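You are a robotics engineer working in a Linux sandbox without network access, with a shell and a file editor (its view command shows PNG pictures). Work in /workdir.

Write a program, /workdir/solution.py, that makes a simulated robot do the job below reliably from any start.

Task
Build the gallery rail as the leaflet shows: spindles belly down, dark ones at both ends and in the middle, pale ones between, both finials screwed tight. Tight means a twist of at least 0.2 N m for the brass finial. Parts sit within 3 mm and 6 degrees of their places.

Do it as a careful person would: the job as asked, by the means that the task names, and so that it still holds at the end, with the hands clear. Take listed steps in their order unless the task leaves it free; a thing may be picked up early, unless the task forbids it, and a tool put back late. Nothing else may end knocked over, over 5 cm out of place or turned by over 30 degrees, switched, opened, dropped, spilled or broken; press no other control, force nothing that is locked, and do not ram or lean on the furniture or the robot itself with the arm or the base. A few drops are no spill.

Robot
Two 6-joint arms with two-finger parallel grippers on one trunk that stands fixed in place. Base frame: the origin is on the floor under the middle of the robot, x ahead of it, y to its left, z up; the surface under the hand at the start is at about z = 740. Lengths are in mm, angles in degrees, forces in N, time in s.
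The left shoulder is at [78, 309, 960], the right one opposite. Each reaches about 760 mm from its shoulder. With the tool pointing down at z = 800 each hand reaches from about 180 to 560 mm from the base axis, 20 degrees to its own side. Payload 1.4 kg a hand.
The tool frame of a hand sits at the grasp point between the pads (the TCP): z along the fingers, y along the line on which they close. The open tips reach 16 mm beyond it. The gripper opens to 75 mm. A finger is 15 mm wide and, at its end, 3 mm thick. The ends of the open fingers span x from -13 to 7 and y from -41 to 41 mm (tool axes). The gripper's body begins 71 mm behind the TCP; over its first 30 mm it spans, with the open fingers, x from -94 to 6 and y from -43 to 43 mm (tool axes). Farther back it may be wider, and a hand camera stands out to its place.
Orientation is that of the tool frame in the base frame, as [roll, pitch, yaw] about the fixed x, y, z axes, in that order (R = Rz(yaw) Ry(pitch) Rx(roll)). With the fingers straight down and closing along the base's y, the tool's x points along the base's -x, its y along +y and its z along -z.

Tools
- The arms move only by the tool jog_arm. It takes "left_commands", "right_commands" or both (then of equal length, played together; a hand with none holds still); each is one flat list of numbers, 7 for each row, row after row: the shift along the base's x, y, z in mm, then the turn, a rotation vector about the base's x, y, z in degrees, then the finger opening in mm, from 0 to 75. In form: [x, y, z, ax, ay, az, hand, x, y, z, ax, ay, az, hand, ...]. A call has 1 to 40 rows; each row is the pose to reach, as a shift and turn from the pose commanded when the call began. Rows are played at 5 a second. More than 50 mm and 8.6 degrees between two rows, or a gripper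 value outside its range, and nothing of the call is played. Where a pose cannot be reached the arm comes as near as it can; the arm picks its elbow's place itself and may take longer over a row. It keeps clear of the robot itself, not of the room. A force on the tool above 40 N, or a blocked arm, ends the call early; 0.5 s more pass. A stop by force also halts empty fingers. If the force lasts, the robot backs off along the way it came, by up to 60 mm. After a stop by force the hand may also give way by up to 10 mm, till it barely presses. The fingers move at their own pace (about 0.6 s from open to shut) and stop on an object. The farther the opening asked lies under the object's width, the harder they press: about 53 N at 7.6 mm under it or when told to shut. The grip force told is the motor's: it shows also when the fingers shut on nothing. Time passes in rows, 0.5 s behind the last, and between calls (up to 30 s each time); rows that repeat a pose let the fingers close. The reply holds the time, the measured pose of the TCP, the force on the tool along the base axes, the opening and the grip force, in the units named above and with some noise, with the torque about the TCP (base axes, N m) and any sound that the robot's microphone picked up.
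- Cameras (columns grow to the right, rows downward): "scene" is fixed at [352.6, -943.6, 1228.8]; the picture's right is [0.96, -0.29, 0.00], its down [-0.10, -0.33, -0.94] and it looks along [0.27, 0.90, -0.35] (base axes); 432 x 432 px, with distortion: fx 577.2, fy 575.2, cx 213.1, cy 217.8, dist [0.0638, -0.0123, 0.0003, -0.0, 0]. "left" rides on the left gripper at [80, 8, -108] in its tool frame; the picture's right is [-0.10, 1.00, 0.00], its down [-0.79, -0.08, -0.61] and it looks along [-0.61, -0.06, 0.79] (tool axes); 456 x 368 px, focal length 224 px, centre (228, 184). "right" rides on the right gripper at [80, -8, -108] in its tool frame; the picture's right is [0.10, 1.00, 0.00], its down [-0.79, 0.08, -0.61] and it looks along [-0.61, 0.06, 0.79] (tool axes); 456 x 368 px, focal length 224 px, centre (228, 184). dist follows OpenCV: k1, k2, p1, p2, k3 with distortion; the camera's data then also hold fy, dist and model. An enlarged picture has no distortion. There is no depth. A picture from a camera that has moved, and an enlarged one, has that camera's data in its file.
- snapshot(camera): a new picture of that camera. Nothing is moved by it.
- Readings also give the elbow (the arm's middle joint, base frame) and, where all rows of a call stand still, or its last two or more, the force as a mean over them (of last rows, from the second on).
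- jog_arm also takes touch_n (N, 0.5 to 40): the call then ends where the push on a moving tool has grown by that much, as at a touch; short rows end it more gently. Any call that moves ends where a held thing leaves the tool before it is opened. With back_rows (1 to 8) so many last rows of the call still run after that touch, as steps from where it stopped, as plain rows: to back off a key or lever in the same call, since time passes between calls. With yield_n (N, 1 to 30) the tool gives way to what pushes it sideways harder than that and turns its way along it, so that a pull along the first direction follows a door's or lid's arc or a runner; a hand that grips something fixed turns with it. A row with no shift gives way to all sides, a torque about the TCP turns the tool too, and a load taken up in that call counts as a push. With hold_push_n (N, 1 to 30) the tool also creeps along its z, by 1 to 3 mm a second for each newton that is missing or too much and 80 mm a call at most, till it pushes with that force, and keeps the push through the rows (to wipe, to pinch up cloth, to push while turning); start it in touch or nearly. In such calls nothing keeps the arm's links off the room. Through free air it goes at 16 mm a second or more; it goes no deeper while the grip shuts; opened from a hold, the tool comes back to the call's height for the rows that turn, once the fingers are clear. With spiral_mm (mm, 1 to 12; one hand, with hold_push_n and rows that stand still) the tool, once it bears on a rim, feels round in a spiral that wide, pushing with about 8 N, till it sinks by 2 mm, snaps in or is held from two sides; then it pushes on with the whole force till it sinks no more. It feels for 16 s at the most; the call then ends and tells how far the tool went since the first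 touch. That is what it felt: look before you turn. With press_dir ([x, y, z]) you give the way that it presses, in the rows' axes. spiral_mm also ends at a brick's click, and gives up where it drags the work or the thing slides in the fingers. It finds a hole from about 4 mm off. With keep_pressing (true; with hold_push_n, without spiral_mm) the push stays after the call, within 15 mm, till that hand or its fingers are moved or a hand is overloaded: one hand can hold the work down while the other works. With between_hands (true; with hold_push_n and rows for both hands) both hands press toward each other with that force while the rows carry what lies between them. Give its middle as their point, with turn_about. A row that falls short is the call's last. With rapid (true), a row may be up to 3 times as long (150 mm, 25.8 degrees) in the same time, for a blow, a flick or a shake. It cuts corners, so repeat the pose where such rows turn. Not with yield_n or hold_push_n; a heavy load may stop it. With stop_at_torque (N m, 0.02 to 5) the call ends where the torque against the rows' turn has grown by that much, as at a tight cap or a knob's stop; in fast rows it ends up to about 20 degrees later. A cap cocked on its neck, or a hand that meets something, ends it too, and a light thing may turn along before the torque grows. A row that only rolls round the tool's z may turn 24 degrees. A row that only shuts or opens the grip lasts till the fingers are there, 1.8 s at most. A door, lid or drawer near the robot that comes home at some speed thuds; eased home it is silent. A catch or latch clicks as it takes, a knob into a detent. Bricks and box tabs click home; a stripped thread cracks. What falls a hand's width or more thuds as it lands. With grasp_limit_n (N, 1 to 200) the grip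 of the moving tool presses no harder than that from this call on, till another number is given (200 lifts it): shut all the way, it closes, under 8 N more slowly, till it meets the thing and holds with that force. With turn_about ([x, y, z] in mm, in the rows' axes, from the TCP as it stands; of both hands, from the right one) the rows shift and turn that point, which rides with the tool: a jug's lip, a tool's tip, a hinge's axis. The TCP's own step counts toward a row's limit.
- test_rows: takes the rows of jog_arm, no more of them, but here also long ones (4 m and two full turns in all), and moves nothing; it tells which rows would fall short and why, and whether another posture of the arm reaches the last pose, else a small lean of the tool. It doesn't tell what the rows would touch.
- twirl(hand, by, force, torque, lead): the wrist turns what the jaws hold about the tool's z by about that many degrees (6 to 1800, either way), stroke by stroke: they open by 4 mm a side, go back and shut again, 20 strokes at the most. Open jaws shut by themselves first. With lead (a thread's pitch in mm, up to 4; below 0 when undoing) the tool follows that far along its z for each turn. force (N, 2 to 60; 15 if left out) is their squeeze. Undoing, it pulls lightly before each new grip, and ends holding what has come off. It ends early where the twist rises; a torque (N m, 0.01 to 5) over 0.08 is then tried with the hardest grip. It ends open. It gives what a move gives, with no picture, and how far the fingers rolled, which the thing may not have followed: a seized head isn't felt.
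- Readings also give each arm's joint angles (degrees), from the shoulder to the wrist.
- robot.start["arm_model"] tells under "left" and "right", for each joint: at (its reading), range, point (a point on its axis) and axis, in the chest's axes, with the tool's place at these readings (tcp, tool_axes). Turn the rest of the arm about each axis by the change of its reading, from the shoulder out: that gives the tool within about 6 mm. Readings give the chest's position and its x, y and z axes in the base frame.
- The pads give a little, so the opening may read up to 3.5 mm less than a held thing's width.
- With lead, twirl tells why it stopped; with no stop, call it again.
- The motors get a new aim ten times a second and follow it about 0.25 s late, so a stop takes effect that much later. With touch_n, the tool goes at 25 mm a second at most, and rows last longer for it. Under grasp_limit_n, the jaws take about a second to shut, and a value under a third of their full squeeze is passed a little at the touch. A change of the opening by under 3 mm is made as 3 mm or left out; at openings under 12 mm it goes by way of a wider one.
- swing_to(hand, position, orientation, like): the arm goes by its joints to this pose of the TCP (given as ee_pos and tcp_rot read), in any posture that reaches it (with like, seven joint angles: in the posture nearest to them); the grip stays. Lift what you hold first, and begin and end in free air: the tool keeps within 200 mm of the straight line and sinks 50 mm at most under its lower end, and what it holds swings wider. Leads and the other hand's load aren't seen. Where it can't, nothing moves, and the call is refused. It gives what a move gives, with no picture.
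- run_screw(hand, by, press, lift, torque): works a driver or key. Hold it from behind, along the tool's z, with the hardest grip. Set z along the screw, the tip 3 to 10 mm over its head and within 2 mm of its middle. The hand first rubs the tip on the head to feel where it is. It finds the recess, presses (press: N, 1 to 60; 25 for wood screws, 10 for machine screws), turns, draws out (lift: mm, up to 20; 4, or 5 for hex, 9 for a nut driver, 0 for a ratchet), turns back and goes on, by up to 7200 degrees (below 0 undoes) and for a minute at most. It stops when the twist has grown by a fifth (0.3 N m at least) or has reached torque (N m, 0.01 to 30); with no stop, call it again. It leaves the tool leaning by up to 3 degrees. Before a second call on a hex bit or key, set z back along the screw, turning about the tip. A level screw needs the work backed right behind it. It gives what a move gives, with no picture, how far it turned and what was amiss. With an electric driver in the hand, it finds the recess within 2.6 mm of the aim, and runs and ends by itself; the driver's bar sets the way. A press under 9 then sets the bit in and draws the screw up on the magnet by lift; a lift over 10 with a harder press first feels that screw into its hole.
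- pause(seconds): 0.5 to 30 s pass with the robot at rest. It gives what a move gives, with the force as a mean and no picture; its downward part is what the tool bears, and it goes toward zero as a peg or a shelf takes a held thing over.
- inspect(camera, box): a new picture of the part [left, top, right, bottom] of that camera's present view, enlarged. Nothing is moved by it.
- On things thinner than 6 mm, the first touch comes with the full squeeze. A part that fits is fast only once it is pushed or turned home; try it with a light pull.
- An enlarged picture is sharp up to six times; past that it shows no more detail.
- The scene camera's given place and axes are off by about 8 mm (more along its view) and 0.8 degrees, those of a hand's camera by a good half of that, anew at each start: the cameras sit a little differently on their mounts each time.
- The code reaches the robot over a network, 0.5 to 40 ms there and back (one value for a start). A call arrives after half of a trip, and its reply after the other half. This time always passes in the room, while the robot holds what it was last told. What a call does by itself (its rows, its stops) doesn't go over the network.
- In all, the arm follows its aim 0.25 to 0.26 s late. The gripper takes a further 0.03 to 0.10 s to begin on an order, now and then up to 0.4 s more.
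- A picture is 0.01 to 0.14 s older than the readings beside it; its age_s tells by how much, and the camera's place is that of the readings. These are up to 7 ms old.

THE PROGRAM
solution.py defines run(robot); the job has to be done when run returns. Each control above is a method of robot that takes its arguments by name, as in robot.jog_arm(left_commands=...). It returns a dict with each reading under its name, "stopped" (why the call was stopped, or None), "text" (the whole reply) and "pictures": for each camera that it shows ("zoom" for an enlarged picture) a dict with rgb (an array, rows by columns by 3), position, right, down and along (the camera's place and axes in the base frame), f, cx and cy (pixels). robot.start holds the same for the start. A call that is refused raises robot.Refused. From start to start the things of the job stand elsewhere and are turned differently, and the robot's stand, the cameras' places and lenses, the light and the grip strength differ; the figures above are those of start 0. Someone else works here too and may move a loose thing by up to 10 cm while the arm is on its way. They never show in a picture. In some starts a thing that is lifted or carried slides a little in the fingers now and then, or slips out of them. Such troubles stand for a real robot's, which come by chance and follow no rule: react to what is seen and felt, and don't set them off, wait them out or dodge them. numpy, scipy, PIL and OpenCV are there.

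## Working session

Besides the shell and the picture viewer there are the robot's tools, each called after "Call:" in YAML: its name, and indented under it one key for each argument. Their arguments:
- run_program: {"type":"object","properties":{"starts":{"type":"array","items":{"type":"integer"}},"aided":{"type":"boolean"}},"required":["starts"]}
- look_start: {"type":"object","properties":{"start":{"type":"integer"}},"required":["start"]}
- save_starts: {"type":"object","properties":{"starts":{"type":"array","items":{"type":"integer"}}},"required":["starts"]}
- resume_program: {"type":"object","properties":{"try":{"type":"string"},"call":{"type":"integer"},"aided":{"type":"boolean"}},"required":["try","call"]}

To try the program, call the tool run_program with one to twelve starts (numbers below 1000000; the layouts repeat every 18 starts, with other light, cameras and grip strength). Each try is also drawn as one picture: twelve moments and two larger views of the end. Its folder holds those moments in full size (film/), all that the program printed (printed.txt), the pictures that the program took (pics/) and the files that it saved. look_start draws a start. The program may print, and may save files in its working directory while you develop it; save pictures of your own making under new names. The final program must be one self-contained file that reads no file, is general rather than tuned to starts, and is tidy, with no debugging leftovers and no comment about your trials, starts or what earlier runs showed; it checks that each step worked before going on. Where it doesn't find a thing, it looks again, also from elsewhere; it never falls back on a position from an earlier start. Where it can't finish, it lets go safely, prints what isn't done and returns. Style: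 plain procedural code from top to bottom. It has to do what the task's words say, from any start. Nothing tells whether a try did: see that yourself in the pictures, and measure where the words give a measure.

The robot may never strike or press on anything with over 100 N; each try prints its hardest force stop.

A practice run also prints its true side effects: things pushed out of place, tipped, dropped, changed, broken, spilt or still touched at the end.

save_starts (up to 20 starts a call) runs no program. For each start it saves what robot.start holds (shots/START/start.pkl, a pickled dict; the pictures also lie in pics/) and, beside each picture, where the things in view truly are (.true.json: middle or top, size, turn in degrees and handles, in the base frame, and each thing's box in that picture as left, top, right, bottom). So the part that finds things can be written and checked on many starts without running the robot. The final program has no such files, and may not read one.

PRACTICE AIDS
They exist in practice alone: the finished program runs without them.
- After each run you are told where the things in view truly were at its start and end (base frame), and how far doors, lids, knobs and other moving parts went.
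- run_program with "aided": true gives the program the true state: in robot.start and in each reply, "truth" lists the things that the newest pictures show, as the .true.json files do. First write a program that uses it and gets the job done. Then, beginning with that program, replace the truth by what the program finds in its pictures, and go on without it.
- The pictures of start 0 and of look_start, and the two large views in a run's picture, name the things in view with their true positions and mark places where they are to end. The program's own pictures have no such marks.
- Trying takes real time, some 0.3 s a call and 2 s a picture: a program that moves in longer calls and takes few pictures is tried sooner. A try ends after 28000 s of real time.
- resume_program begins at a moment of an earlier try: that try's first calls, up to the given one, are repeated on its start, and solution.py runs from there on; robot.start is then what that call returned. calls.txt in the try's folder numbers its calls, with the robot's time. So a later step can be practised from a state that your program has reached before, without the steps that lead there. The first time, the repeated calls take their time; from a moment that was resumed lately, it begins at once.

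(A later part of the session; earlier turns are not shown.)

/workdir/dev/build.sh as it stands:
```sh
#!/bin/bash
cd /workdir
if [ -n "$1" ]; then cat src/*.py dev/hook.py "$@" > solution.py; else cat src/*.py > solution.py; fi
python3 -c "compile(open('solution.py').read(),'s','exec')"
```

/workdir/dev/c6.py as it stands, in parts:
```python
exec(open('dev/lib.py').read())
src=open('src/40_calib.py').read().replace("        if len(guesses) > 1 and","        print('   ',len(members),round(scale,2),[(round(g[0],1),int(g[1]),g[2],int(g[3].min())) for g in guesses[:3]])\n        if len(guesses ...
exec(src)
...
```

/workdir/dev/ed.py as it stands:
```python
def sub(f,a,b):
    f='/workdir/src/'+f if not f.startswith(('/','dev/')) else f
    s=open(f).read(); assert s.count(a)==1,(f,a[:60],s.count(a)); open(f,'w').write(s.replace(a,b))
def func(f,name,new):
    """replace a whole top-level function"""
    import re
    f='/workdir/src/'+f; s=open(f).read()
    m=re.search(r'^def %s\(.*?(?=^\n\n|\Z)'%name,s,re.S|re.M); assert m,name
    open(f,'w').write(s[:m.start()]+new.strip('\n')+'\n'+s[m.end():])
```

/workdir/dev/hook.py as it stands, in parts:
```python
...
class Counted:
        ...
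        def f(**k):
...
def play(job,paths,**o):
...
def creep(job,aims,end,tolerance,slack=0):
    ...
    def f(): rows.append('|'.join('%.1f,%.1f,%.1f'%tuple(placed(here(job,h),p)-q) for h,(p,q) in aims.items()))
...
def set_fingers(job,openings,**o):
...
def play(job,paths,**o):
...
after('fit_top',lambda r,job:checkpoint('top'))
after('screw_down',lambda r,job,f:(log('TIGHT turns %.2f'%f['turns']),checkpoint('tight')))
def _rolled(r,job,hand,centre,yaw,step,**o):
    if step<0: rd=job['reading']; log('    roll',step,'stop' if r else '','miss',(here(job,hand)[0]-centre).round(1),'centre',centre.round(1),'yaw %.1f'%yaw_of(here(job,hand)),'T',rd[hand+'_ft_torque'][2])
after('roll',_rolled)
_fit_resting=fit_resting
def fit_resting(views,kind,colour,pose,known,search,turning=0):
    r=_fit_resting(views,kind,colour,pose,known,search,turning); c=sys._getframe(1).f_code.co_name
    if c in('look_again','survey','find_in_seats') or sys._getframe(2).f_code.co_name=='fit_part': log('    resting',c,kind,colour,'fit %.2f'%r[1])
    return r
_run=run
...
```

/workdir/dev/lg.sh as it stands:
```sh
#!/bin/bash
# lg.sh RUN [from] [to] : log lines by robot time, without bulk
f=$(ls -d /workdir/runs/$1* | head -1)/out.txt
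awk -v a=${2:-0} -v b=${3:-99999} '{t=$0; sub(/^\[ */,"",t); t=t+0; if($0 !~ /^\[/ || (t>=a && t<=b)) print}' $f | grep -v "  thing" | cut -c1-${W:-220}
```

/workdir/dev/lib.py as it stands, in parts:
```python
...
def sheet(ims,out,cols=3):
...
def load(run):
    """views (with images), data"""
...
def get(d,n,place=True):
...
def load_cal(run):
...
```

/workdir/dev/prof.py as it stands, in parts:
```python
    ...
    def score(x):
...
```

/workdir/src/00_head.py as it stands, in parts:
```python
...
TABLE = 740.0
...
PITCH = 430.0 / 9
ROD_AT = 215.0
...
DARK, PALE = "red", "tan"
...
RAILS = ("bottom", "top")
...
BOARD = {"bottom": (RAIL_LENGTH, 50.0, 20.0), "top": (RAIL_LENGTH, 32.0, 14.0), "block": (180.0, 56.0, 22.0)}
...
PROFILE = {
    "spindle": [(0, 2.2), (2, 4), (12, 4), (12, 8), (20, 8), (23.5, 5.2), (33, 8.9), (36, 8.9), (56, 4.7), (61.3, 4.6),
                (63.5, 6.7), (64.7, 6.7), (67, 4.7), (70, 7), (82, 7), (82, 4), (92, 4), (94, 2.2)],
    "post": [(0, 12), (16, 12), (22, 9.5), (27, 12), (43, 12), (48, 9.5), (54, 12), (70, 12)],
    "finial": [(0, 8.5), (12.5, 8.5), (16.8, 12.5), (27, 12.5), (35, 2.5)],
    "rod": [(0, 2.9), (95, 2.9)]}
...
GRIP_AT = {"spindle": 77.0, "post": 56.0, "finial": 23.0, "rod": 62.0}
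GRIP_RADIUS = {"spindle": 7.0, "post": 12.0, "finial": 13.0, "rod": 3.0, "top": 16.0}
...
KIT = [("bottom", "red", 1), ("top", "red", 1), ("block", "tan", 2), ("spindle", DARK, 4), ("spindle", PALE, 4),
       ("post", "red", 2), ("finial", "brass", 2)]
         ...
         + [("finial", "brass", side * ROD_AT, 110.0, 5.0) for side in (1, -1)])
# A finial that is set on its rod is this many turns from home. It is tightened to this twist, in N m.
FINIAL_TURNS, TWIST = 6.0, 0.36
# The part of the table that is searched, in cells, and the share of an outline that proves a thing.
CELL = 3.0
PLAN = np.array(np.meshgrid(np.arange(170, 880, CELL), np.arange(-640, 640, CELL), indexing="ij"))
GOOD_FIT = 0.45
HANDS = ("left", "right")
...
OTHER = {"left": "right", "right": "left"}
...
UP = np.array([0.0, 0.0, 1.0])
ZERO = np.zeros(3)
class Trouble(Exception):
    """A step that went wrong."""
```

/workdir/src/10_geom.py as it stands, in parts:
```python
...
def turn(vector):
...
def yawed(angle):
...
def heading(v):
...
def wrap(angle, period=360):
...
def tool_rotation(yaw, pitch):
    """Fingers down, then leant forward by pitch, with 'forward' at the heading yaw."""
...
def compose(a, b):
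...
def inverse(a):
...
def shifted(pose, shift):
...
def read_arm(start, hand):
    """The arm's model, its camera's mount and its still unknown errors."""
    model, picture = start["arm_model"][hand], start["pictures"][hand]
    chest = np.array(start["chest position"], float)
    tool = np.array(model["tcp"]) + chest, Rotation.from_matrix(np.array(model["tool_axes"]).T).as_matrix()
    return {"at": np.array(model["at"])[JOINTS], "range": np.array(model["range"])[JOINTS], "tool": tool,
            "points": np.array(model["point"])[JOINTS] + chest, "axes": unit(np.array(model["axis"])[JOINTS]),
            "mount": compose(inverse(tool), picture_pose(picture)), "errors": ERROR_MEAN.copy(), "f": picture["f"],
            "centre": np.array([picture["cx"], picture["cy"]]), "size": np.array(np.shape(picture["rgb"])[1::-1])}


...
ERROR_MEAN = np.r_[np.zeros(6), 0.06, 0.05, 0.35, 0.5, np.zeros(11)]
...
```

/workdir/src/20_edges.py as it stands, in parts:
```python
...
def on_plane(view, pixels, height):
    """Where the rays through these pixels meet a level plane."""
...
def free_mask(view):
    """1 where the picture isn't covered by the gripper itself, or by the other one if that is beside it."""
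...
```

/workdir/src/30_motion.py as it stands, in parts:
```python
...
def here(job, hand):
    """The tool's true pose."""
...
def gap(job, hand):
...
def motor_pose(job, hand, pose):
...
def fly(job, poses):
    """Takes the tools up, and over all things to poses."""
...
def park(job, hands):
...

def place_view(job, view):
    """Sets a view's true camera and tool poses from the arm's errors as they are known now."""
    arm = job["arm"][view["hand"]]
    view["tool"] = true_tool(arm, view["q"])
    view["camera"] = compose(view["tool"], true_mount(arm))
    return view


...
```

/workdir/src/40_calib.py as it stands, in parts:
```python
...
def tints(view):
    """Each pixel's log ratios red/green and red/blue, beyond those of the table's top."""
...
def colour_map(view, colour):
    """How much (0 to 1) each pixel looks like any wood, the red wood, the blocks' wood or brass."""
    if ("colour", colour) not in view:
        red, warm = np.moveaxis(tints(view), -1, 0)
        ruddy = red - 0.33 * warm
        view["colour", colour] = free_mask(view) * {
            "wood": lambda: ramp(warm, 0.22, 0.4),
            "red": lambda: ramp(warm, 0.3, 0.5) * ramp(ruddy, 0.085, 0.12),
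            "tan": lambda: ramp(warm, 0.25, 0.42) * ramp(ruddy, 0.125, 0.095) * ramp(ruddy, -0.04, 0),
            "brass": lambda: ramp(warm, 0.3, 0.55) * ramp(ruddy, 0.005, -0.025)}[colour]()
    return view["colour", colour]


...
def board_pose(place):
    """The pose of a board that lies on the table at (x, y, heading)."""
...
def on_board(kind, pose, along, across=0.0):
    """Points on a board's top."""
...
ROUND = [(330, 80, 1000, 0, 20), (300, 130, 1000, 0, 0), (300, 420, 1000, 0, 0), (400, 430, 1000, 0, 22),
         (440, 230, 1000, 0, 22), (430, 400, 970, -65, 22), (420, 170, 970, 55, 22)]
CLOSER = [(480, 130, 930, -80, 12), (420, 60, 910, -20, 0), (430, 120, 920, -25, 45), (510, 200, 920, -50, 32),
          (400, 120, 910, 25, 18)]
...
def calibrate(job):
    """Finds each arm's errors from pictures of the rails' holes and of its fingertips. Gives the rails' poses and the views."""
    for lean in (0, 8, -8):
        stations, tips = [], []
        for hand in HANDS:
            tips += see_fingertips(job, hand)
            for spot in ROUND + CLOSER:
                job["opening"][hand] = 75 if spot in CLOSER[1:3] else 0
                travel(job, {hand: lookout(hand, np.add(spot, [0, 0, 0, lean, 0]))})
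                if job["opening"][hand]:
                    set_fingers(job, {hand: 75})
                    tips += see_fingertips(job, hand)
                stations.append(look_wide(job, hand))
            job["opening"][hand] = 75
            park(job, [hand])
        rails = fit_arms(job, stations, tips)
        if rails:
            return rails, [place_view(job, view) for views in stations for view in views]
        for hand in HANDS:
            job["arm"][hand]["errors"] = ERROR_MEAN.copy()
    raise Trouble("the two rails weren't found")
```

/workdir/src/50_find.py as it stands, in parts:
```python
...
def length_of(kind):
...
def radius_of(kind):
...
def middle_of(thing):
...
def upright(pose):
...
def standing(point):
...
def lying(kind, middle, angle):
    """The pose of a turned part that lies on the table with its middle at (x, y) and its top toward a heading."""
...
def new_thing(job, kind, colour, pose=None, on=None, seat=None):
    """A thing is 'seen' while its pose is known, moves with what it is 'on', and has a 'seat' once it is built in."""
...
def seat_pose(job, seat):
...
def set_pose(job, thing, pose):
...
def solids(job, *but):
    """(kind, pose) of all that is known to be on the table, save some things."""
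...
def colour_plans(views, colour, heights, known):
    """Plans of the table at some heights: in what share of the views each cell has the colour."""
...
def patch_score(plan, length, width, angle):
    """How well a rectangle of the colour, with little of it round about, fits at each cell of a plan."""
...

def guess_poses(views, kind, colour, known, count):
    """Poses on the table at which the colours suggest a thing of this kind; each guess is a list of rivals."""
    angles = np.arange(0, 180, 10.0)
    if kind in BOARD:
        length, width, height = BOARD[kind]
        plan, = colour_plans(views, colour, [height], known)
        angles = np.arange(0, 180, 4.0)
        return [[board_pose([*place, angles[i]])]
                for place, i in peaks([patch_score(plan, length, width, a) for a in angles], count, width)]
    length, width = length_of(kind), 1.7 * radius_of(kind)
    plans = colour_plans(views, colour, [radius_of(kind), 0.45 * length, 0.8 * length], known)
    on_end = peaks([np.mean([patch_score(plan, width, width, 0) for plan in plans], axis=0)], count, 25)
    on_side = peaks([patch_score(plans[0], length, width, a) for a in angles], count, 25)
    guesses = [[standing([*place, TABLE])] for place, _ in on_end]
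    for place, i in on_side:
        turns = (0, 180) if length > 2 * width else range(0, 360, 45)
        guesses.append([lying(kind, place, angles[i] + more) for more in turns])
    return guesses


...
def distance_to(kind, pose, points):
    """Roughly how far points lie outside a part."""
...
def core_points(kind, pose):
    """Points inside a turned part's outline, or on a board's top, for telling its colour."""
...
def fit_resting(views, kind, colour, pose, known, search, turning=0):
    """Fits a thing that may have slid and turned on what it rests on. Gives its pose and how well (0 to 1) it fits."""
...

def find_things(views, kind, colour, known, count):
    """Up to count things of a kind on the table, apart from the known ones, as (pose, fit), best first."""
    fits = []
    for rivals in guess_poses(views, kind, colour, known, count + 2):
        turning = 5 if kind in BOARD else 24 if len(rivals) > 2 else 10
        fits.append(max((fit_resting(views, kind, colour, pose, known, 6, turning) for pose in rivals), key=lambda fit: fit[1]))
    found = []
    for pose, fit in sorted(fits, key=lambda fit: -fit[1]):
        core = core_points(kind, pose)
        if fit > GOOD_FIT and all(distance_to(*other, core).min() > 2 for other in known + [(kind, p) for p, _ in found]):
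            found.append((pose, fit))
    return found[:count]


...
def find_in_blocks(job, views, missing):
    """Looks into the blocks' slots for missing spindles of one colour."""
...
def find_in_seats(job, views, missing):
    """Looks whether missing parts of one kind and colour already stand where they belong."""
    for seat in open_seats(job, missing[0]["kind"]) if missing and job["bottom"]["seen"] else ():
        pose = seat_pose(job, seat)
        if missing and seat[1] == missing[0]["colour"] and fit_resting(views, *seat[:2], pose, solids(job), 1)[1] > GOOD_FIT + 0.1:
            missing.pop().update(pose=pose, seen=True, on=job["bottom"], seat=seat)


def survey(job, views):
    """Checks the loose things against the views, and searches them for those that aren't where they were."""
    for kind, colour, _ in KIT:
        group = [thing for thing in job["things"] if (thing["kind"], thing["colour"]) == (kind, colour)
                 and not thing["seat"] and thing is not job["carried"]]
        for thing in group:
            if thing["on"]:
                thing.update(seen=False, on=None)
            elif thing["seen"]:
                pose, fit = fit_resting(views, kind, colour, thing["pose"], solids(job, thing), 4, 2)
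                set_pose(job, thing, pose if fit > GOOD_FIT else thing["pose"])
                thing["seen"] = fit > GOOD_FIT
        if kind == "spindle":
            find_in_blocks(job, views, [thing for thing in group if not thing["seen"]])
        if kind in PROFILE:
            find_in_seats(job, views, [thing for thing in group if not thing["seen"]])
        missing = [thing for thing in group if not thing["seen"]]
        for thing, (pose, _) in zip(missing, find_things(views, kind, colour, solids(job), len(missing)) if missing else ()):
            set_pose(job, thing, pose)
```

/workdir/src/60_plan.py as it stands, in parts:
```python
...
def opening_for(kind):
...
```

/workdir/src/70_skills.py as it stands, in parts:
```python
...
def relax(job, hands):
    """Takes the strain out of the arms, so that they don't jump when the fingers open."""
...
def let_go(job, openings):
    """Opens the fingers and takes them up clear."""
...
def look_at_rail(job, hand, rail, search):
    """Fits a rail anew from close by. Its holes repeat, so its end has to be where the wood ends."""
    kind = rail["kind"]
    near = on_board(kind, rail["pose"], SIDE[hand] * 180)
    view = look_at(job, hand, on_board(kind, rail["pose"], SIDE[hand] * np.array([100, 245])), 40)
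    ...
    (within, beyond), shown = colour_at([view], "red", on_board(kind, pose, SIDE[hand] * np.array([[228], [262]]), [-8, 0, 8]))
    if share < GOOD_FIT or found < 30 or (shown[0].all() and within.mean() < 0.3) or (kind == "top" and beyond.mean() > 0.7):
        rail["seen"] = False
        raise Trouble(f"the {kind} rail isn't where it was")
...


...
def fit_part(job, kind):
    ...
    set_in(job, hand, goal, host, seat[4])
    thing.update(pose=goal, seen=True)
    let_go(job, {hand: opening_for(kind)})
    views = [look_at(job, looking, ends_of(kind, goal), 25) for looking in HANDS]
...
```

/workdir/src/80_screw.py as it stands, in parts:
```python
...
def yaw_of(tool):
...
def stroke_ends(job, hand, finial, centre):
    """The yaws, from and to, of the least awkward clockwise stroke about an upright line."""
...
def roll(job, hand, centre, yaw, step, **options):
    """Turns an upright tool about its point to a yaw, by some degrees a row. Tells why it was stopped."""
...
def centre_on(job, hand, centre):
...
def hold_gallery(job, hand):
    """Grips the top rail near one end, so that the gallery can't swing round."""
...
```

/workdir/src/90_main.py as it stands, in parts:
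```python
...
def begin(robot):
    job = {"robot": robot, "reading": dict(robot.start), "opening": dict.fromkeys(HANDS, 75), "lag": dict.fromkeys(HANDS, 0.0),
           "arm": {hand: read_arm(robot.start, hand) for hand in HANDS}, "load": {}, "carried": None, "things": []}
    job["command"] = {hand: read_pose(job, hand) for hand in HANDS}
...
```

View /workdir/out/fits.png

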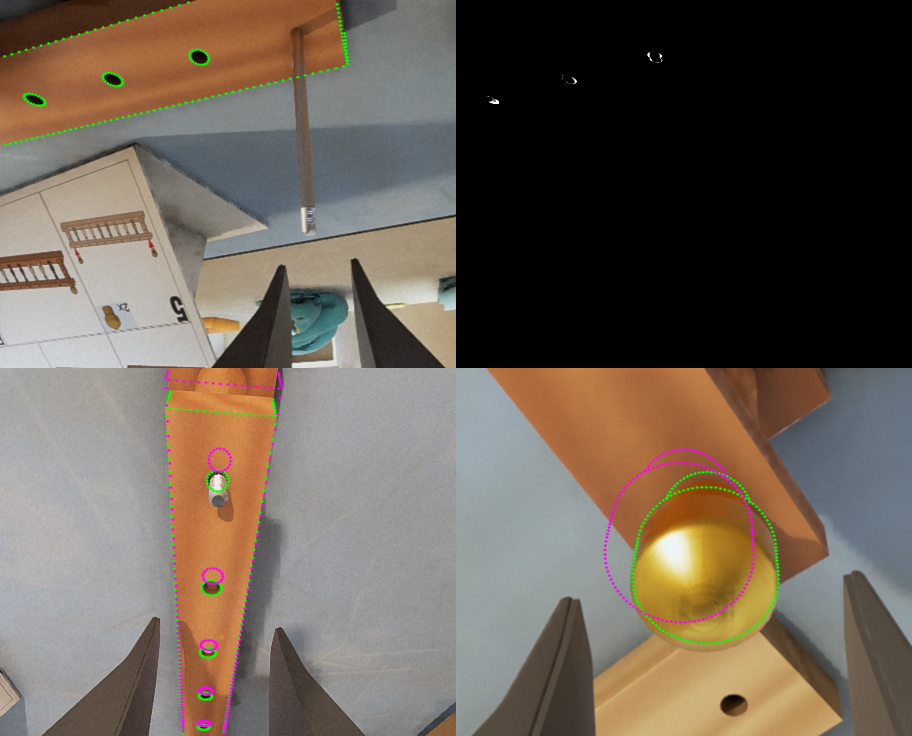

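```bash
cd /workdir && cat > dev/q2.py <<'E'
exec(open('dev/lib.py').read())
def ref(view):
    log = np.log(cv2.GaussianBlur(view["rgb"].astype(np.float32), (0, 0), 1.0) + 6)
    ratios = log[..., :1] - log[..., 1:]
    rows, columns = np.mgrid[4:log.shape[0]:8, 4:log.shape[1]:8].reshape(2, -1)
    ground = on_plane(view, np.c_[columns, rows], TABLE)
    table = (free_mask(view)[rows, columns] > 0) & (np.abs(ground[:, :2] - [460, 0]) < [230, 560]).all(1)
    found = ratios[rows, columns][table | (table.sum() < 60)]
    return np.median(found[found[:, 1] <= np.percentile(found[:, 1], 75)], axis=0)
for run in ['runs/034_start7','runs/034_start4']+sorted(glob.glob('runs/011_*')):
    d=load(run)
    for hand in HANDS:
        r=np.array([ref(get(d,n)) for n,v in enumerate(d['views'][:200]) if v['hand']==hand and 440<v['f']<460])
        print(run,hand,len(r),'med',np.median(r,0),'p10',np.percentile(r,10,0),'p90',np.percentile(r,90,0))
E
python3 dev/q2.py
```

```text
runs/034_start7 left 47 med [-0.04 -0.02] p10 [-0.05 -0.06] p90 [-0.02  0.01]
runs/034_start7 right 40 med [-0.03 -0.03] p10 [-0.03 -0.04] p90 [-0.02 -0.01]
runs/034_start4 left 49 med [-0.05 -0.05] p10 [-0.06 -0.08] p90 [-0.04 -0.01]
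runs/034_start4 right 40 med [0. 0.] p10 [-0.01 -0.01] p90 [0.01 0.02]
runs/011_start18 left 24 med [-0.02 -0.02] p10 [-0.04 -0.06] p90 [-0.01  0.  ]
runs/011_start18 right 24 med [0.   0.03] p10 [-0.01  0.01] p90 [0.01 0.04]
runs/011_start19 left 24 med [-0.03 -0.03] p10 [-0.04 -0.05] p90 [-0.02 -0.01]
runs/011_start19 right 24 med [-0.04 -0.05] p10 [-0.05 -0.06] p90 [-0.03 -0.04]
runs/011_start20 left 24 med [-0.06 -0.07] p10 [-0.07 -0.08] p90 [-0.04 -0.04]
runs/011_start20 right 24 med [-0.06 -0.07] p10 [-0.07 -0.09] p90 [-0.05 -0.05]
runs/011_start21 left 24 med [-0.    0.03] p10 [-0.01  0.  ] p90 [0.01 0.06]
runs/011_start21 right 24 med [-0.01  0.02] p10 [-0.02  0.  ] p90 [-0.    0.04]
runs/011_start24 left 24 med [-0.03 -0.03] p10 [-0.04 -0.04] p90 [-0.01  0.01]
runs/011_start24 right 24 med [-0.03 -0.01] p10 [-0.04 -0.02] p90 [-0.02  0.01]
runs/011_start26 left 24 med [-0.06 -0.1 ] p10 [-0.08 -0.12] p90 [-0.05 -0.08]
runs/011_start26 right 24 med [-0.04 -0.05] p10 [-0.04 -0.06] p90 [-0.03 -0.04]
runs/011_start27 left 24 med [-0.04 -0.04] p10 [-0.05 -0.06] p90 [-0.04 -0.02]
runs/011_start27 right 24 med [-0.04 -0.05] p10 [-0.05 -0.06] p90 [-0.03 -0.03]
runs/011_start28 left 24 med [0.03 0.05] p10 [0.01 0.03] p90 [0.03 0.07]
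runs/011_start28 right 24 med [-0.07 -0.1 ] p10 [-0.08 -0.11] p90 [-0.06 -0.08]
runs/011_start29 left 24 med [-0.01  0.02] p10 [-0.01 -0.  ] p90 [0.01 0.05]
runs/011_start29 right 24 med [-0.02 -0.  ] p10 [-0.03 -0.01] p90 [-0.02  0.01]
runs/011_start30 left 24 med [-0.01  0.02] p10 [-0.02 -0.  ] p90 [0.   0.05]
runs/011_start30 right 24 med [-0.03 -0.01] p10 [-0.04 -0.03] p90 [-0.02  0.01]
```

```bash
cd /workdir && python3 - <<'E'
exec(open('dev/ed.py').read())
func('40_calib.py','tints','''
def colour_ratios(view):
    log = np.log(cv2.GaussianBlur(view["rgb"].astype(np.float32), (0, 0), 1.0) + 6)
    return log[..., :1] - log[..., 1:]


def table_grey(view):
    """The log ratios red/green and red/blue of the table's top in a wide view."""
    ratios = colour_ratios(view)
    rows, columns = np.mgrid[4:ratios.shape[0]:8, 4:ratios.shape[1]:8].reshape(2, -1)
    ground = on_plane(view, np.c_[columns, rows], TABLE)
    table = (free_mask(view)[rows, columns] > 0) & (np.abs(ground[:, :2] - [460, 0]) < [230, 560]).all(1)
    found = ratios[rows, columns][table | (table.sum() < 60)]
    return np.median(found[found[:, 1] <= np.percentile(found[:, 1], 75)], axis=0)
''')
sub('40_calib.py','''np.moveaxis(tints(view), -1, 0)''','''np.moveaxis(colour_ratios(view) - view["grey"], -1, 0)''')
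sub('40_calib.py','''            job["opening"][hand] = 75
            park(job, [hand])
''','''            job["arm"][hand]["grey"] = np.median([table_grey(view) for views in stations[-len(ROUND + CLOSER):] for view in views], axis=0)
            job["opening"][hand] = 75
            park(job, [hand])
''')
sub('30_motion.py','''    """Sets a view's true camera and tool poses from the arm's errors as they are known now."""
    arm = job["arm"][view["hand"]]
''','''    """Sets a view's true camera and tool poses and its colour cast, as they are known now."""
    arm = job["arm"][view["hand"]]
    view["grey"] = arm["grey"]
''')
sub('10_geom.py','''"errors": ERROR_MEAN.copy(), "f": picture["f"],
            "centre"''','''"errors": ERROR_MEAN.copy(), "grey": np.zeros(2),
            "f": picture["f"], "centre"''')
func('50_find.py','find_things','''
def find_things(views, kind, colour, known, count, former, riders):
    """The poses of up to count things of a kind on the table, apart from the known ones, best first.

    Their former poses are tried too. Riders are what stands on such a thing, as (kind, pose in its frame).
    """
    def tried(pose, search, turning):
        return fit_resting(views, kind, colour, pose, known + [(rider, compose(pose, own)) for rider, own in riders], search, turning)

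    fits = [(pose, 0.85 * fit) for pose, fit in (tried(pose, 4, 2) for pose in former)]
    for rivals in guess_poses(views, kind, colour, known, count + 2):
        turning = 5 if kind in BOARD else 24 if len(rivals) > 2 else 10
        fits.append(max((tried(pose, 6, turning) for pose in rivals), key=lambda fit: fit[1]))
    found = []
    for pose, fit in sorted(fits, key=lambda fit: -fit[1]):
        core = core_points(kind, pose)
        if fit > GOOD_FIT and all(distance_to(*other, core).min() > 2 for other in known + [(kind, p) for p in found]):
            found.append(pose)
    return found[:count]
''')
func('50_find.py','survey','''
def survey(job, views):
    """Finds all loose things anew in the views."""
    for kind, colour, _ in KIT:
        group = [thing for thing in job["things"] if (thing["kind"], thing["colour"]) == (kind, colour)
                 and not thing["seat"] and thing is not job["carried"]]
        former = [thing["pose"] for thing in group if thing["seen"] and not thing["on"]]
        riders = [(thing["kind"], compose(inverse(thing["on"]["pose"]), thing["pose"]))
                  for thing in job["things"] if thing["seat"] and kind == "bottom"]
        for thing in group:
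            thing.update(seen=False, on=None)
        if kind == "spindle":
            find_in_blocks(job, views, list(group))
        if kind in PROFILE:
            find_in_seats(job, views, [thing for thing in group if not thing["seen"]])
        missing = [thing for thing in group if not thing["seen"]]
        if missing:
            for thing, pose in zip(missing, find_things(views, kind, colour, solids(job), len(missing), former, riders)):
                set_pose(job, thing, pose)
''')
sub('50_find.py','solids(job), 1)[1] > GOOD_FIT + 0.1:','solids(job), 2)[1] > GOOD_FIT:')
sub('70_skills.py','''or (kind == "top" and beyond.mean() > 0.7):''','''or (not rail["seat"] and kind == "top" and beyond.mean() > 0.7):''')
sub('70_skills.py','''    thing.update(pose=goal, seen=True)
    let_go''','''    thing.update(pose=goal, seen=True, turns=0.0)
    let_go''')
sub('00_head.py','''# A finial that is set on its rod is this many turns from home. It is tightened to this twist, in N m.
FINIAL_TURNS, TWIST = 6.0, 0.36''','''# A finial that is set on its rod is this many turns from home.
FINIAL_TURNS = 6.0
# The twist that is aimed at, and the least that will do where the pads slide first, in N m.
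TWIST, LEAST_TWIST = 0.29, 0.22''')
func('80_screw.py','screw_down','''
def twist_of(job, hand):
    return job["reading"][hand + "_ft_torque"][2]


def tighten(job, hand, centre, last, idle):
    """Turns on in small steps, to a last yaw at most, and reads the twist beyond the idle one. Tells whether it got tight."""
    yaw, twists = yaw_of(here(job, hand)), [0.0] * 6
    while yaw > last:
        yaw -= 4 if twists[-1] > 0.08 else 8
        if play(job, {hand: [motor_pose(job, hand, (centre, tool_rotation(yaw, 0)))] * 2}):
            raise Trouble("the turning of a finial was stopped")
        twists.append(twist_of(job, hand) - idle)
        if np.mean(twists[-2:]) > TWIST or np.mean(twists[-6:]) > LEAST_TWIST:
            return True
    return False


def screw_down(job, finial):
    """Screws a finial home stroke by stroke, the last ones slowly, while the other hand holds the gallery."""
    hand, opening = "left" if finial["seat"][2] > 0 else "right", opening_for("finial")
    centre = seat_pose(job, finial["seat"])[0] + (GRIP_AT["finial"] - 3) * UP
    first, last = stroke_ends(job, hand, finial, centre)
    park(job, [hand])
    hold_gallery(job, OTHER[hand])
    job["opening"][hand] = opening
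    fly(job, {hand: (centre + 32 * UP, tool_rotation(first, 0))})
    centre[:2] = on_board("top", look_at_rail(job, hand, job["top"], 10), finial["seat"][2])[:2]
    creep(job, {hand: (ZERO, centre)}, 2, 1)
    snug = False
    while finial["turns"] < FINIAL_TURNS + 3:
        centre_on(job, hand, centre)
        set_fingers(job, {hand: 0})
        if abs(gap(job, hand) + 2 - 2 * GRIP_RADIUS["finial"]) > 4:
            finial.update(seen=False, seat=None)
            raise Trouble("a finial was missed")
        before, idle = here(job, hand), min(0.1, np.median(job["idle"][hand]))
        if snug or finial["turns"] + (first - last) / 360 > FINIAL_TURNS - 0.1:
            finial["tight"] = tighten(job, hand, centre - UP, last, idle)
        else:
            stopped = roll(job, hand, centre - 2 * UP, last, -7.5, stop_at_torque=0.15)
            snug = bool(stopped) or twist_of(job, hand) - idle > 0.15
            job["idle"][hand] += [twist_of(job, hand)] * (not snug)
        after = here(job, hand)
        finial["turns"] += abs(wrap(yaw_of(before) - yaw_of(after) - 90) + 90) / 360
        finial["pose"] = shifted(seat_pose(job, finial["seat"]), -min(finial["turns"], FINIAL_TURNS) * UP)
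        if finial["tight"]:
            return let_go(job, {hand: opening, OTHER[hand]: opening_for("top")})
        if not snug:
            # The finial's axis lies about midway between the tool's places before and after half a turn.
            centre[:2] = (before[0] + after[0])[:2] / 2
        relax(job, [hand])
        set_fingers(job, {hand: opening})
        roll(job, hand, centre, first, 7.5)
    raise Trouble("a finial doesn't get tight")
''')
sub('90_main.py','''"load": {}, "carried": None, "things": []}''','''"load": {}, "carried": None, "things": [],
           "idle": {hand: [0.06] for hand in HANDS}}''')
sub('dev/hook.py','''after('roll',_rolled)''','''after('roll',_rolled)
_tighten=tighten
def tighten(job,hand,centre,last,idle):
    rows=[]; TRACK.append(lambda:rows.append('%.0f:%.2f(%.0f,%.0f)'%(yaw_of(here(job,hand)),twist_of(job,hand)-idle,*(here(job,hand)[0]-centre)[:2])))
    try: return _tighten(job,hand,centre,last,idle)
    finally: TRACK.pop(); log('    tighten idle %.2f'%idle,' '.join(rows))''')
sub('dev/hook.py','''if c in('look_again','survey','find_in_seats')''','''if c in('look_again','find_in_seats')''')
E
sed -i 's/^def place_view/def place_view/' src/30_motion.py
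cat >> dev/lib.py <<'E'
def set_grey(d):
    for hand in HANDS:
        d['arm'][hand].setdefault('grey',np.zeros(2))
        d['arm'][hand]['grey']=np.median([table_grey(get(d,n)) for n,v in enumerate(d['views'][:60]) if v['hand']==hand and 440<v['f']<460],0)
def things_text(job):
    return '\n'.join('  %s %s %s %s%s'%(t['kind'],t['colour'],None if t['pose'] is None else (t['pose'][0].round(1),'up' if upright(t['pose']) else 'LYING %.0f'%heading(t['pose'][1][:,2]),round(heading(t['pose'][1][:,0]))),'' if t['seen'] else 'UNSEEN',' done' if t['seat'] else '') for t in job['things'])
E
cat > dev/q3.py <<'E'
# fresh survey on recorded look_round views, with the bottom rail's former pose shifted
exec(open('dev/lib.py').read())
for run,ck,n in (('runs/034_start4',963,188),('runs/034_start7',194,93),('runs/034_start7',1171,221),('runs/033_start7',288,104)):
    d=load(run); set_grey(d); job=pickle.load(open(run+'/ck_%d.pkl'%ck,'rb')); job['arm']=d['arm']
    views=[get(d,k) for k in range(n-28,n)]
    old=[(t['pose'],t['seen']) for t in job['things']]
    b=job['bottom']; set_pose(job,b,shifted(b['pose'],b['pose'][1][:,0]*PITCH))
    t0=time.time(); survey(job,views); print(run,ck,'%.1fs'%(time.time()-t0))
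    for t in job['things']:
        if not t['seat']:
            near=min(np.linalg.norm(t['pose'][0]-p[0]) for p,s in old if p is not None)
            if near>1.5 or not t['seen'] or t['kind']=='bottom': print('  ',t['kind'],t['seen'],t['pose'][0],round(near,1),round(heading(t['pose'][1][:,0]),1))
E
python3 dev/q3.py
```

```text
runs/034_start4 963 3.7s
   bottom True [432.11 -58.11 740.  ] 20.7 88.5
runs/034_start7 194 4.9s
   bottom True [615.22 -50.98 740.  ] 0.0 83.7
runs/034_start7 1171 3.1s
   bottom True [429.06 -31.82 740.  ] 0.2 87.9
runs/033_start7 288 4.8s
   bottom True [428.8  -39.27 740.  ] 0.3 89.9
```

```bash
cd /workdir && cat > dev/q4.py <<'E'
exec(open('dev/lib.py').read())
run,ck,n=('runs/034_start4',963,188)
d=load(run); set_grey(d); job=pickle.load(open(run+'/ck_%d.pkl'%ck,'rb')); job['arm']=d['arm']
views=[get(d,k) for k in range(n-28,n)]
b=job['bottom']; print(b['pose'][0])
riders = [(thing["kind"], compose(inverse(thing["on"]["pose"]), thing["pose"])) for thing in job["things"] if thing["seat"]]
b['seen']=False; known=solids(job)
for g in guess_poses(views,'bottom','red',known,3):
    p=g[0]; r=fit_resting(views,'bottom','red',p,known+[(k,compose(p,o)) for k,o in riders],6,5); print(p[0],heading(p[1][:,0]),r[0][0],r[1])
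for s in (-1,0,1):
    p=shifted(b['pose'],b['pose'][1][:,0]*PITCH*s); r=fit_resting(views,'bottom','red',p,known+[(k,compose(p,o)) for k,o in riders],4,2); print(s,r[0][0],r[1])
plan,=colour_plans(views,'red',[20],known)
sheet([cv2.resize(np.dstack([plan*255]*3).astype(np.uint8),None,fx=2,fy=2)],'out/fits.png',1)
E
python3 dev/q4.py
```

```text
[ 431.68 -110.74  740.  ]
[ 425. -109.  740.] 88.0 [ 431.72 -108.89  740.  ] 0.7764697006582102
[428. -58. 740.] 88.0 [432.11 -58.11 740.  ] 0.798089053429035
[ 425. -160.  740.] 88.0 [ 430.42 -156.81  740.  ] 0.6649018063161248
-1 [ 430.44 -156.3   740.  ] 0.7239343808979845
0 [ 431.68 -110.74  740.  ] 0.832964012276709
1 [431.99 -62.95 740.  ] 0.8169735582083497
```

View /workdir/out/fits.png

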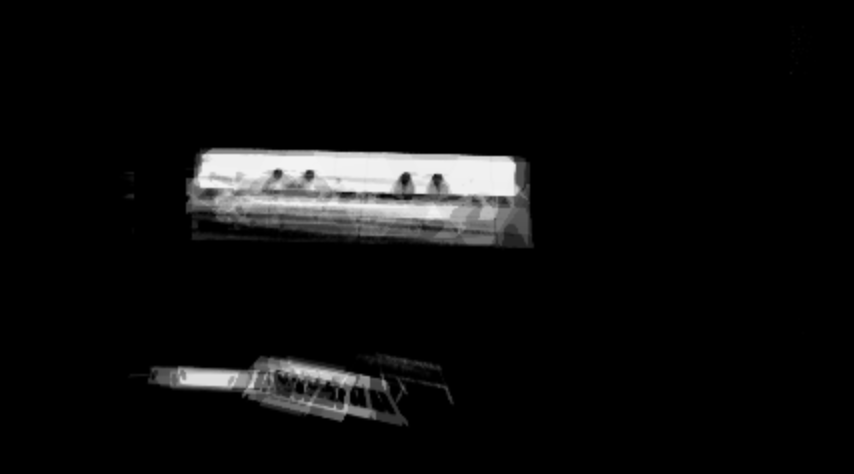

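```bash
cd /workdir && python3 - <<'E'
exec(open('dev/ed.py').read())
func('50_find.py','peaks','''
def peaks(scores, angles, count, apart):
    """The best places (x, y) and angles in score plans, one for each angle; they lie apart by (along, across) at least."""
    best, found = np.max(scores, axis=0), []
    while len(found) < count and best.max() > 0.2:
        i, j = np.unravel_index(best.argmax(), best.shape)
        place, angle = PLAN[:, i, j], angles[np.argmax([score[i, j] for score in scores])]
        along, across = np.abs(np.tensordot(yawed(-angle)[:2, :2], PLAN - place[:, None, None], 1))
        best[(along < apart[0]) & (across < apart[1])] = 0
        found.append((place, angle))
    return found
''')
func('50_find.py','guess_poses','''
def guess_poses(views, kind, colour, known, count):
    """Poses on the table at which the colours suggest a thing of this kind; each guess is a list of rivals."""
    angles = np.arange(0, 180, 4.0 if kind in BOARD else 10.0)
    if kind in BOARD:
        length, width, height = BOARD[kind]
        plan, = colour_plans(views, colour, [height], known)
        scores = [patch_score(plan, length, width, angle) for angle in angles]
        return [[board_pose([*place, angle])] for place, angle in peaks(scores, angles, count, (0.8 * length, width))]
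    length, width = length_of(kind), 1.7 * radius_of(kind)
    plans = colour_plans(views, colour, [radius_of(kind), 0.45 * length, 0.8 * length], known)
    on_end = peaks([np.mean([patch_score(plan, width, width, 0) for plan in plans], axis=0)], [0], count, (22, 22))
    on_side = peaks([patch_score(plans[0], length, width, angle) for angle in angles], angles, count, (25, 20))
    turns = (0, 180) if length > 2 * width else range(0, 360, 45)
    return ([[standing([*place, TABLE])] for place, _ in on_end]
            + [[lying(kind, place, angle + more) for more in turns] for place, angle in on_side])
''')
sub('50_find.py','(pose, 0.85 * fit)','(pose, 0.8 * fit)')
E
python3 dev/q3.py; cat dev/s4.py | head -40
```

```text
runs/034_start4 963 3.5s
   bottom True [ 431.72 -108.89  740.  ] 1.8 88.5
runs/034_start7 194 4.8s
   bottom True [615.22 -50.98 740.  ] 0.0 83.7
runs/034_start7 1171 2.8s
   bottom True [429.06 -31.82 740.  ] 0.2 87.9
runs/033_start7 288 4.3s
   bottom True [428.8  -39.27 740.  ] 0.3 89.9
exec(open('dev/lib.py').read())
for run in sorted(glob.glob('runs/011_*')):
    d=load_cal(run); V=[get(d,n) for g in d['groups'] for n in g]
    known=[(k,p) for n,k,p in d['things']]
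    out=[]
    for n,k,p in d['things']:
        if k!='spindle': continue
        oth=[(a,b) for a,b in known if b is not p]
        vals=[]
        for v in best_views(V,k,p,oth,4):
            px=project(v,core_points(k,p))[0]
            rgb=sample(v['rgb'].astype(np.float32),px)
            grey=np.median(v['rgb'][free_mask(v)>0][:,1])
            vals.append((np.median(rgb[:,1])/grey,sample(colour_map(v,'red'),px).mean(),sample(colour_map(v,'tan'),px).mean()))
        out.append((n[0],np.median(vals,axis=0)))
    print(run[-2:],' '.join('%s:%.2f/%.1f/%.1f'%(a,*b) for a,b in sorted(out,key=lambda x:x[1][0])))
```

```bash
cd /workdir && cat > dev/q5.py <<'E'
# full survey on the 10 recorded calibrations, against truth
exec(open('dev/lib.py').read())
for run in sorted(glob.glob('runs/011_*')):
    d=load_cal(run); set_grey(d); V=[get(d,n) for g in d['groups'] for n in g]
    job={'things':[],'carried':None,'arm':d['arm']}
    for kind,colour,count in KIT:
        for _ in range(count):
            t=new_thing(job,kind,colour,board_pose(d['places'][kind]) if kind in RAILS else None)
            if kind in RAILS: job[kind]=t
    for side in (1,-1):
        seat="rod",None,side*ROD_AT,20.,0; new_thing(job,"rod",None,seat_pose(job,seat),job["bottom"],seat)
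    survey(job,V); out=[]
    for t in job['things']:
        if t['kind']=='rod': continue
        if not t['seen']: out.append('MISSING '+t['kind']); continue
        mid=lambda k,p: middle_of({'kind':k,'pose':p})
        e,name,p=min(((np.linalg.norm(mid(k,p)-middle_of(t)),n,p) for n,k,p in d['things'] if k==t['kind']),key=lambda x:x[0])
        a=np.degrees(np.arccos(np.clip(p[1][:,2]@t['pose'][1][:,2],-1,1)))
        if e>3 or a>8 or (t['kind']=='spindle' and (name[0]=='d')!=(t['colour']==DARK)): out.append('%s %.1f %.0f'%(name,e,a))
    print(run,out)
E
python3 dev/q5.py; dev/build.sh dev/full.py
```

```text
runs/011_start18 ['spindle block 3.4 0', 'dark spindle 3.4 0', 'dark spindle 3.4 0', 'pale spindle 3.3 0', 'pale spindle 3.6 0']
runs/011_start19 []
runs/011_start20 []
runs/011_start21 []
runs/011_start24 ['end post 3.4 0']
runs/011_start26 []
runs/011_start27 []
runs/011_start28 []
runs/011_start29 ['end post 4.0 0']
runs/011_start30 []
```

Call:
run_program:
  starts: [36,38,42,49]

```text
start 36: the program ran to its end; ended at 2609 s after 2242 calls; force stops 0; side effects: none; picture: runs/035_start36/film.png
truly, at the start (base frame, mm): bottom rail middle [662.0, -15.0, 798.0], turned -96.0 degrees; top rail middle [555.0, 2.0, 747.0], turned -94.0 degrees; end post middle [400.0, 56.0, 775.0], turned 37.0 degrees; end post middle [445.0, -205.0, 775.0], turned 162.0 degrees; dark spindle middle [478.0, 302.0, 797.0], turned -88.0 degrees; pale spindle middle [522.0, 304.0, 797.0], turned -88.0 degrees; pale spindle middle [521.0, -308.0, 797.0], turned -89.0 degrees; dark spindle middle [477.0, -309.0, 797.0], turned -89.0 degrees; dark spindle middle [566.0, 306.0, 797.0], turned -88.0 degrees; pale spindle middle [433.0, -310.0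, 797.0], turned -89.0 degrees; pale spindle middle [609.0, 307.0, 797.0], turned -88.0 degrees; dark spindle middle [565.0, -307.0, 797.0], turned -89.0 degrees; brass finial middle [551.0, 377.0, 753.0], turned 33.0 degrees; brass finial middle [696.0, -361.0, 757.0], turned -68.0 degrees; spindle block middle [544.0, 305.0, 751.0], turned -88.0 degrees; spindle block middle [499.0, -308.0, 751.0], turned -89.0 degrees
truly, at the end (base frame, mm): bottom rail middle [437.0, 0.0, 798.0], turned -89.0 degrees; top rail middle [437.0, -1.0, 837.0], turned -89.0 degrees; end post middle [436.0, 215.0, 795.0], turned 96.0 degrees; end post middle [440.0, -215.0, 795.0], turned 172.0 degrees; dark spindle middle [435.0, 167.0, 795.0], turned -101.0 degrees; pale spindle middle [436.0, 119.0, 795.0], turned -119.0 degrees; pale spindle middle [438.0, -72.0, 795.0], turned -58.0 degrees; dark spindle middle [439.0, -168.0, 795.0], turned -74.0 degrees; dark spindle middle [437.0, 23.0, 795.0], turned -128.0 degrees; pale spindle middle [438.0, -120.0, 795.0], turned -58.0 degrees; pale spindle middle [436.0, 71.0, 795.0], turned -118.0 degrees; dark spindle middle [437.0, -24.0, 795.0], turned -58.0 degrees; brass finial middle [435.0, 215.0, 861.0], turned 73.0 degrees; brass finial middle [439.0, -215.0, 861.0], turned 169.0 degrees; spindle block middle [498.0, -309.0, 751.0], turned -89.0 degrees; spindle block middle [541.0, 305.0, 751.0], turned -88.0 degrees
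Looking again: the two rails weren't found.
Looking again: the two rails weren't found.
Looking again: the two rails weren't found.
Looking again: the place for a finial can't be made out.
Looking again: a finial isn't where it was.
The gallery rail is built, and both finials are tight.

start 38: the program ran to its end; ended at 1350 s after 1151 calls; force stops 0; side effects: none; picture: runs/035_start38/film.png
truly, at the start (base frame, mm): bottom rail middle [541.0, -82.0, 798.0], turned -89.0 degrees; top rail middle [440.0, -79.0, 747.0], turned -93.0 degrees; end post middle [621.0, 86.0, 775.0], turned 100.0 degrees; end post middle [736.0, -357.0, 775.0], turned 25.0 degrees; dark spindle middle [450.0, 231.0, 797.0], turned -88.0 degrees; pale spindle middle [494.0, 233.0, 797.0], turned -88.0 degrees; pale spindle middle [513.0, -399.0, 797.0], turned -98.0 degrees; dark spindle middle [470.0, -393.0, 797.0], turned -98.0 degrees; pale spindle middle [426.0, -387.0, 797.0], turned -98.0 degrees; dark spindle middle [557.0, -405.0, 797.0], turned -98.0 degrees; brass finial middle [362.0, 245.0, 757.0], turned -58.0 degrees; brass finial middle [355.0, -424.0, 753.0], turned 70.0 degrees; spindle block middle [516.0, 234.0, 751.0], turned -88.0 degrees; spindle block middle [491.0, -396.0, 751.0], turned -98.0 degrees
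truly, at the end (base frame, mm): bottom rail middle [433.0, -59.0, 798.0], turned -90.0 degrees; top rail middle [433.0, -59.0, 837.0], turned -90.0 degrees; end post middle [433.0, 156.0, 795.0], turned 97.0 degrees; end post middle [432.0, -274.0, 795.0], turned 40.0 degrees; dark spindle middle [433.0, 108.0, 795.0], turned -103.0 degrees; pale spindle middle [433.0, 61.0, 795.0], turned -103.0 degrees; pale spindle middle [432.0, -130.0, 795.0], turned -53.0 degrees; dark spindle middle [432.0, -226.0, 795.0], turned -68.0 degrees; dark spindle middle [433.0, -35.0, 795.0], turned -119.0 degrees; pale spindle middle [432.0, -178.0, 795.0], turned -68.0 degrees; pale spindle middle [433.0, 13.0, 795.0], turned -132.0 degrees; dark spindle middle [433.0, -83.0, 795.0], turned -54.0 degrees; brass finial middle [433.0, 156.0, 861.0], turned -159.0 degrees; brass finial middle [432.0, -274.0, 861.0], turned 86.0 degrees; spindle block middle [489.0, -396.0, 751.0], turned -98.0 degrees; spindle block middle [514.0, 235.0, 751.0], turned -88.0 degrees
The gallery rail is built, and both finials are tight.

start 42: the program ran to its end; ended at 1375 s after 1275 calls; force stops 0; side effects: none; picture: runs/035_start42/film.png
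truly, at the start (base frame, mm): bottom rail middle [552.0, -20.0, 798.0], turned -85.0 degrees; top rail middle [437.0, 10.0, 747.0], turned -100.0 degrees; end post middle [315.0, 289.0, 775.0], turned 29.0 degrees; end post middle [774.0, -261.0, 775.0], turned -41.0 degrees; dark spindle middle [467.0, 308.0, 797.0], turned -92.0 degrees; pale spindle middle [511.0, 307.0, 797.0], turned -92.0 degrees; pale spindle middle [535.0, -316.0, 797.0], turned -88.0 degrees; dark spindle middle [491.0, -317.0, 797.0], turned -88.0 degrees; dark spindle middle [555.0, 306.0, 797.0], turned -92.0 degrees; pale spindle middle [447.0, -319.0, 797.0], turned -88.0 degrees; pale spindle middle [599.0, 304.0, 797.0], turned -92.0 degrees; dark spindle middle [579.0, -314.0, 797.0], turned -88.0 degrees; brass finial middle [478.0, 390.0, 753.0], turned 48.0 degrees; brass finial middle [519.0, -445.0, 757.0], turned -61.0 degrees; spindle block middle [513.0, -317.0, 751.0], turned -88.0 degrees; spindle block middle [533.0, 306.0, 751.0], turned -92.0 degrees
truly, at the end (base frame, mm): bottom rail middle [444.0, -2.0, 798.0], turned -90.0 degrees; top rail middle [445.0, -1.0, 837.0], turned -90.0 degrees; end post middle [446.0, 213.0, 795.0], turned 8.0 degrees; end post middle [443.0, -216.0, 795.0], turned -25.0 degrees; dark spindle middle [445.0, 165.0, 795.0], turned -106.0 degrees; pale spindle middle [445.0, 118.0, 795.0], turned -123.0 degrees; pale spindle middle [444.0, -73.0, 795.0], turned -58.0 degrees; dark spindle middle [443.0, -169.0, 795.0], turned -73.0 degrees; dark spindle middle [444.0, 22.0, 795.0], turned -123.0 degrees; pale spindle middle [443.0, -121.0, 795.0], turned -59.0 degrees; pale spindle middle [445.0, 70.0, 795.0], turned -123.0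 degrees; dark spindle middle [444.0, -26.0, 795.0], turned -57.0 degrees; brass finial middle [446.0, 213.0, 867.0], turned 149.0 degrees; brass finial middle [519.0, -445.0, 757.0], turned -61.0 degrees; spindle block middle [510.0, -316.0, 751.0], turned -88.0 degrees; spindle block middle [531.0, 306.0, 751.0], turned -92.0 degrees
Looking again: the top rail isn't where it was.
Looking again: the top rail is missing.
Looking again: the top rail is missing.
Looking again: the top rail is missing.
Looking again: the top rail is missing.
Looking again: the top rail is missing.
Looking again: the top rail is missing.
Looking again: the top rail is missing.
Looking again: the top rail is missing.
Looking again: the top rail is missing.
Not done: 1 finial(s) not set, a finial not tight.

start 49: the program ran to its end; ended at 1179 s after 1038 calls; force stops 0; side effects: none; picture: runs/035_start49/film.png
truly, at the start (base frame, mm): bottom rail middle [556.0, -9.0, 798.0], turned -83.0 degrees; top rail middle [430.0, -68.0, 747.0], turned -92.0 degrees; end post middle [547.0, 436.0, 775.0], turned -161.0 degrees; end post middle [301.0, -78.0, 775.0], turned -9.0 degrees; dark spindle middle [429.0, 330.0, 797.0], turned -102.0 degrees; pale spindle middle [472.0, 321.0, 797.0], turned -102.0 degrees; pale spindle middle [616.0, -295.0, 797.0], turned -93.0 degrees; dark spindle middle [572.0, -292.0, 797.0], turned -93.0 degrees; dark spindle middle [515.0, 311.0, 797.0], turned -102.0 degrees; pale spindle middle [528.0, -290.0, 797.0], turned -93.0 degrees; pale spindle middle [558.0, 302.0, 797.0], turned -102.0 degrees; dark spindle middle [660.0, -298.0, 797.0], turned -93.0 degrees; brass finial middle [351.0, 298.0, 753.0], turned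 -47.0 degrees; brass finial middle [487.0, -404.0, 757.0], turned -66.0 degrees; spindle block middle [494.0, 316.0, 751.0], turned -102.0 degrees
truly, at the end (base frame, mm): bottom rail middle [438.0, 25.0, 798.0], turned -90.0 degrees; top rail middle [357.0, -65.0, 747.0], turned -90.0 degrees; end post middle [441.0, 239.0, 795.0], turned 171.0 degrees; end post middle [437.0, -190.0, 795.0], turned -22.0 degrees; dark spindle middle [439.0, 192.0, 795.0], turned -117.0 degrees; pale spindle middle [439.0, 145.0, 795.0], turned -117.0 degrees; pale spindle middle [616.0, -295.0, 797.0], turned -93.0 degrees; dark spindle middle [572.0, -292.0, 797.0], turned -93.0 degrees; dark spindle middle [438.0, 49.0, 795.0], turned -132.0 degrees; pale spindle middle [438.0, -95.0, 795.0], turned -78.0 degrees; pale spindle middle [439.0, 97.0, 795.0], turned -132.0 degrees; dark spindle middle [660.0, -298.0, 797.0], turned -93.0 degrees; brass finial middle [283.0, 343.0, 755.0], turned -133.0 degrees; brass finial middle [487.0, -404.0, 757.0], turned -66.0 degrees; spindle block middle [492.0, 317.0, 751.0], turned -102.0 degrees; spindle block middle [594.0, -294.0, 751.0], turned -93.0 degrees
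Looking again: a finial isn't where it was.
Looking again: a spindle isn't where it was.
Looking again: a spindle isn't where it was.
Looking again: a spindle isn't where it was.
Looking again: a spindle isn't where it was.
Looking again: a spindle isn't where it was.
Looking again: a spindle isn't where it was.
Looking again: a spindle isn't where it was.
Looking again: a spindle isn't where it was.
Looking again: a spindle isn't where it was.
Not done: 3 spindle(s) not set, 1 top rail not set, 2 finial(s) not set.
```

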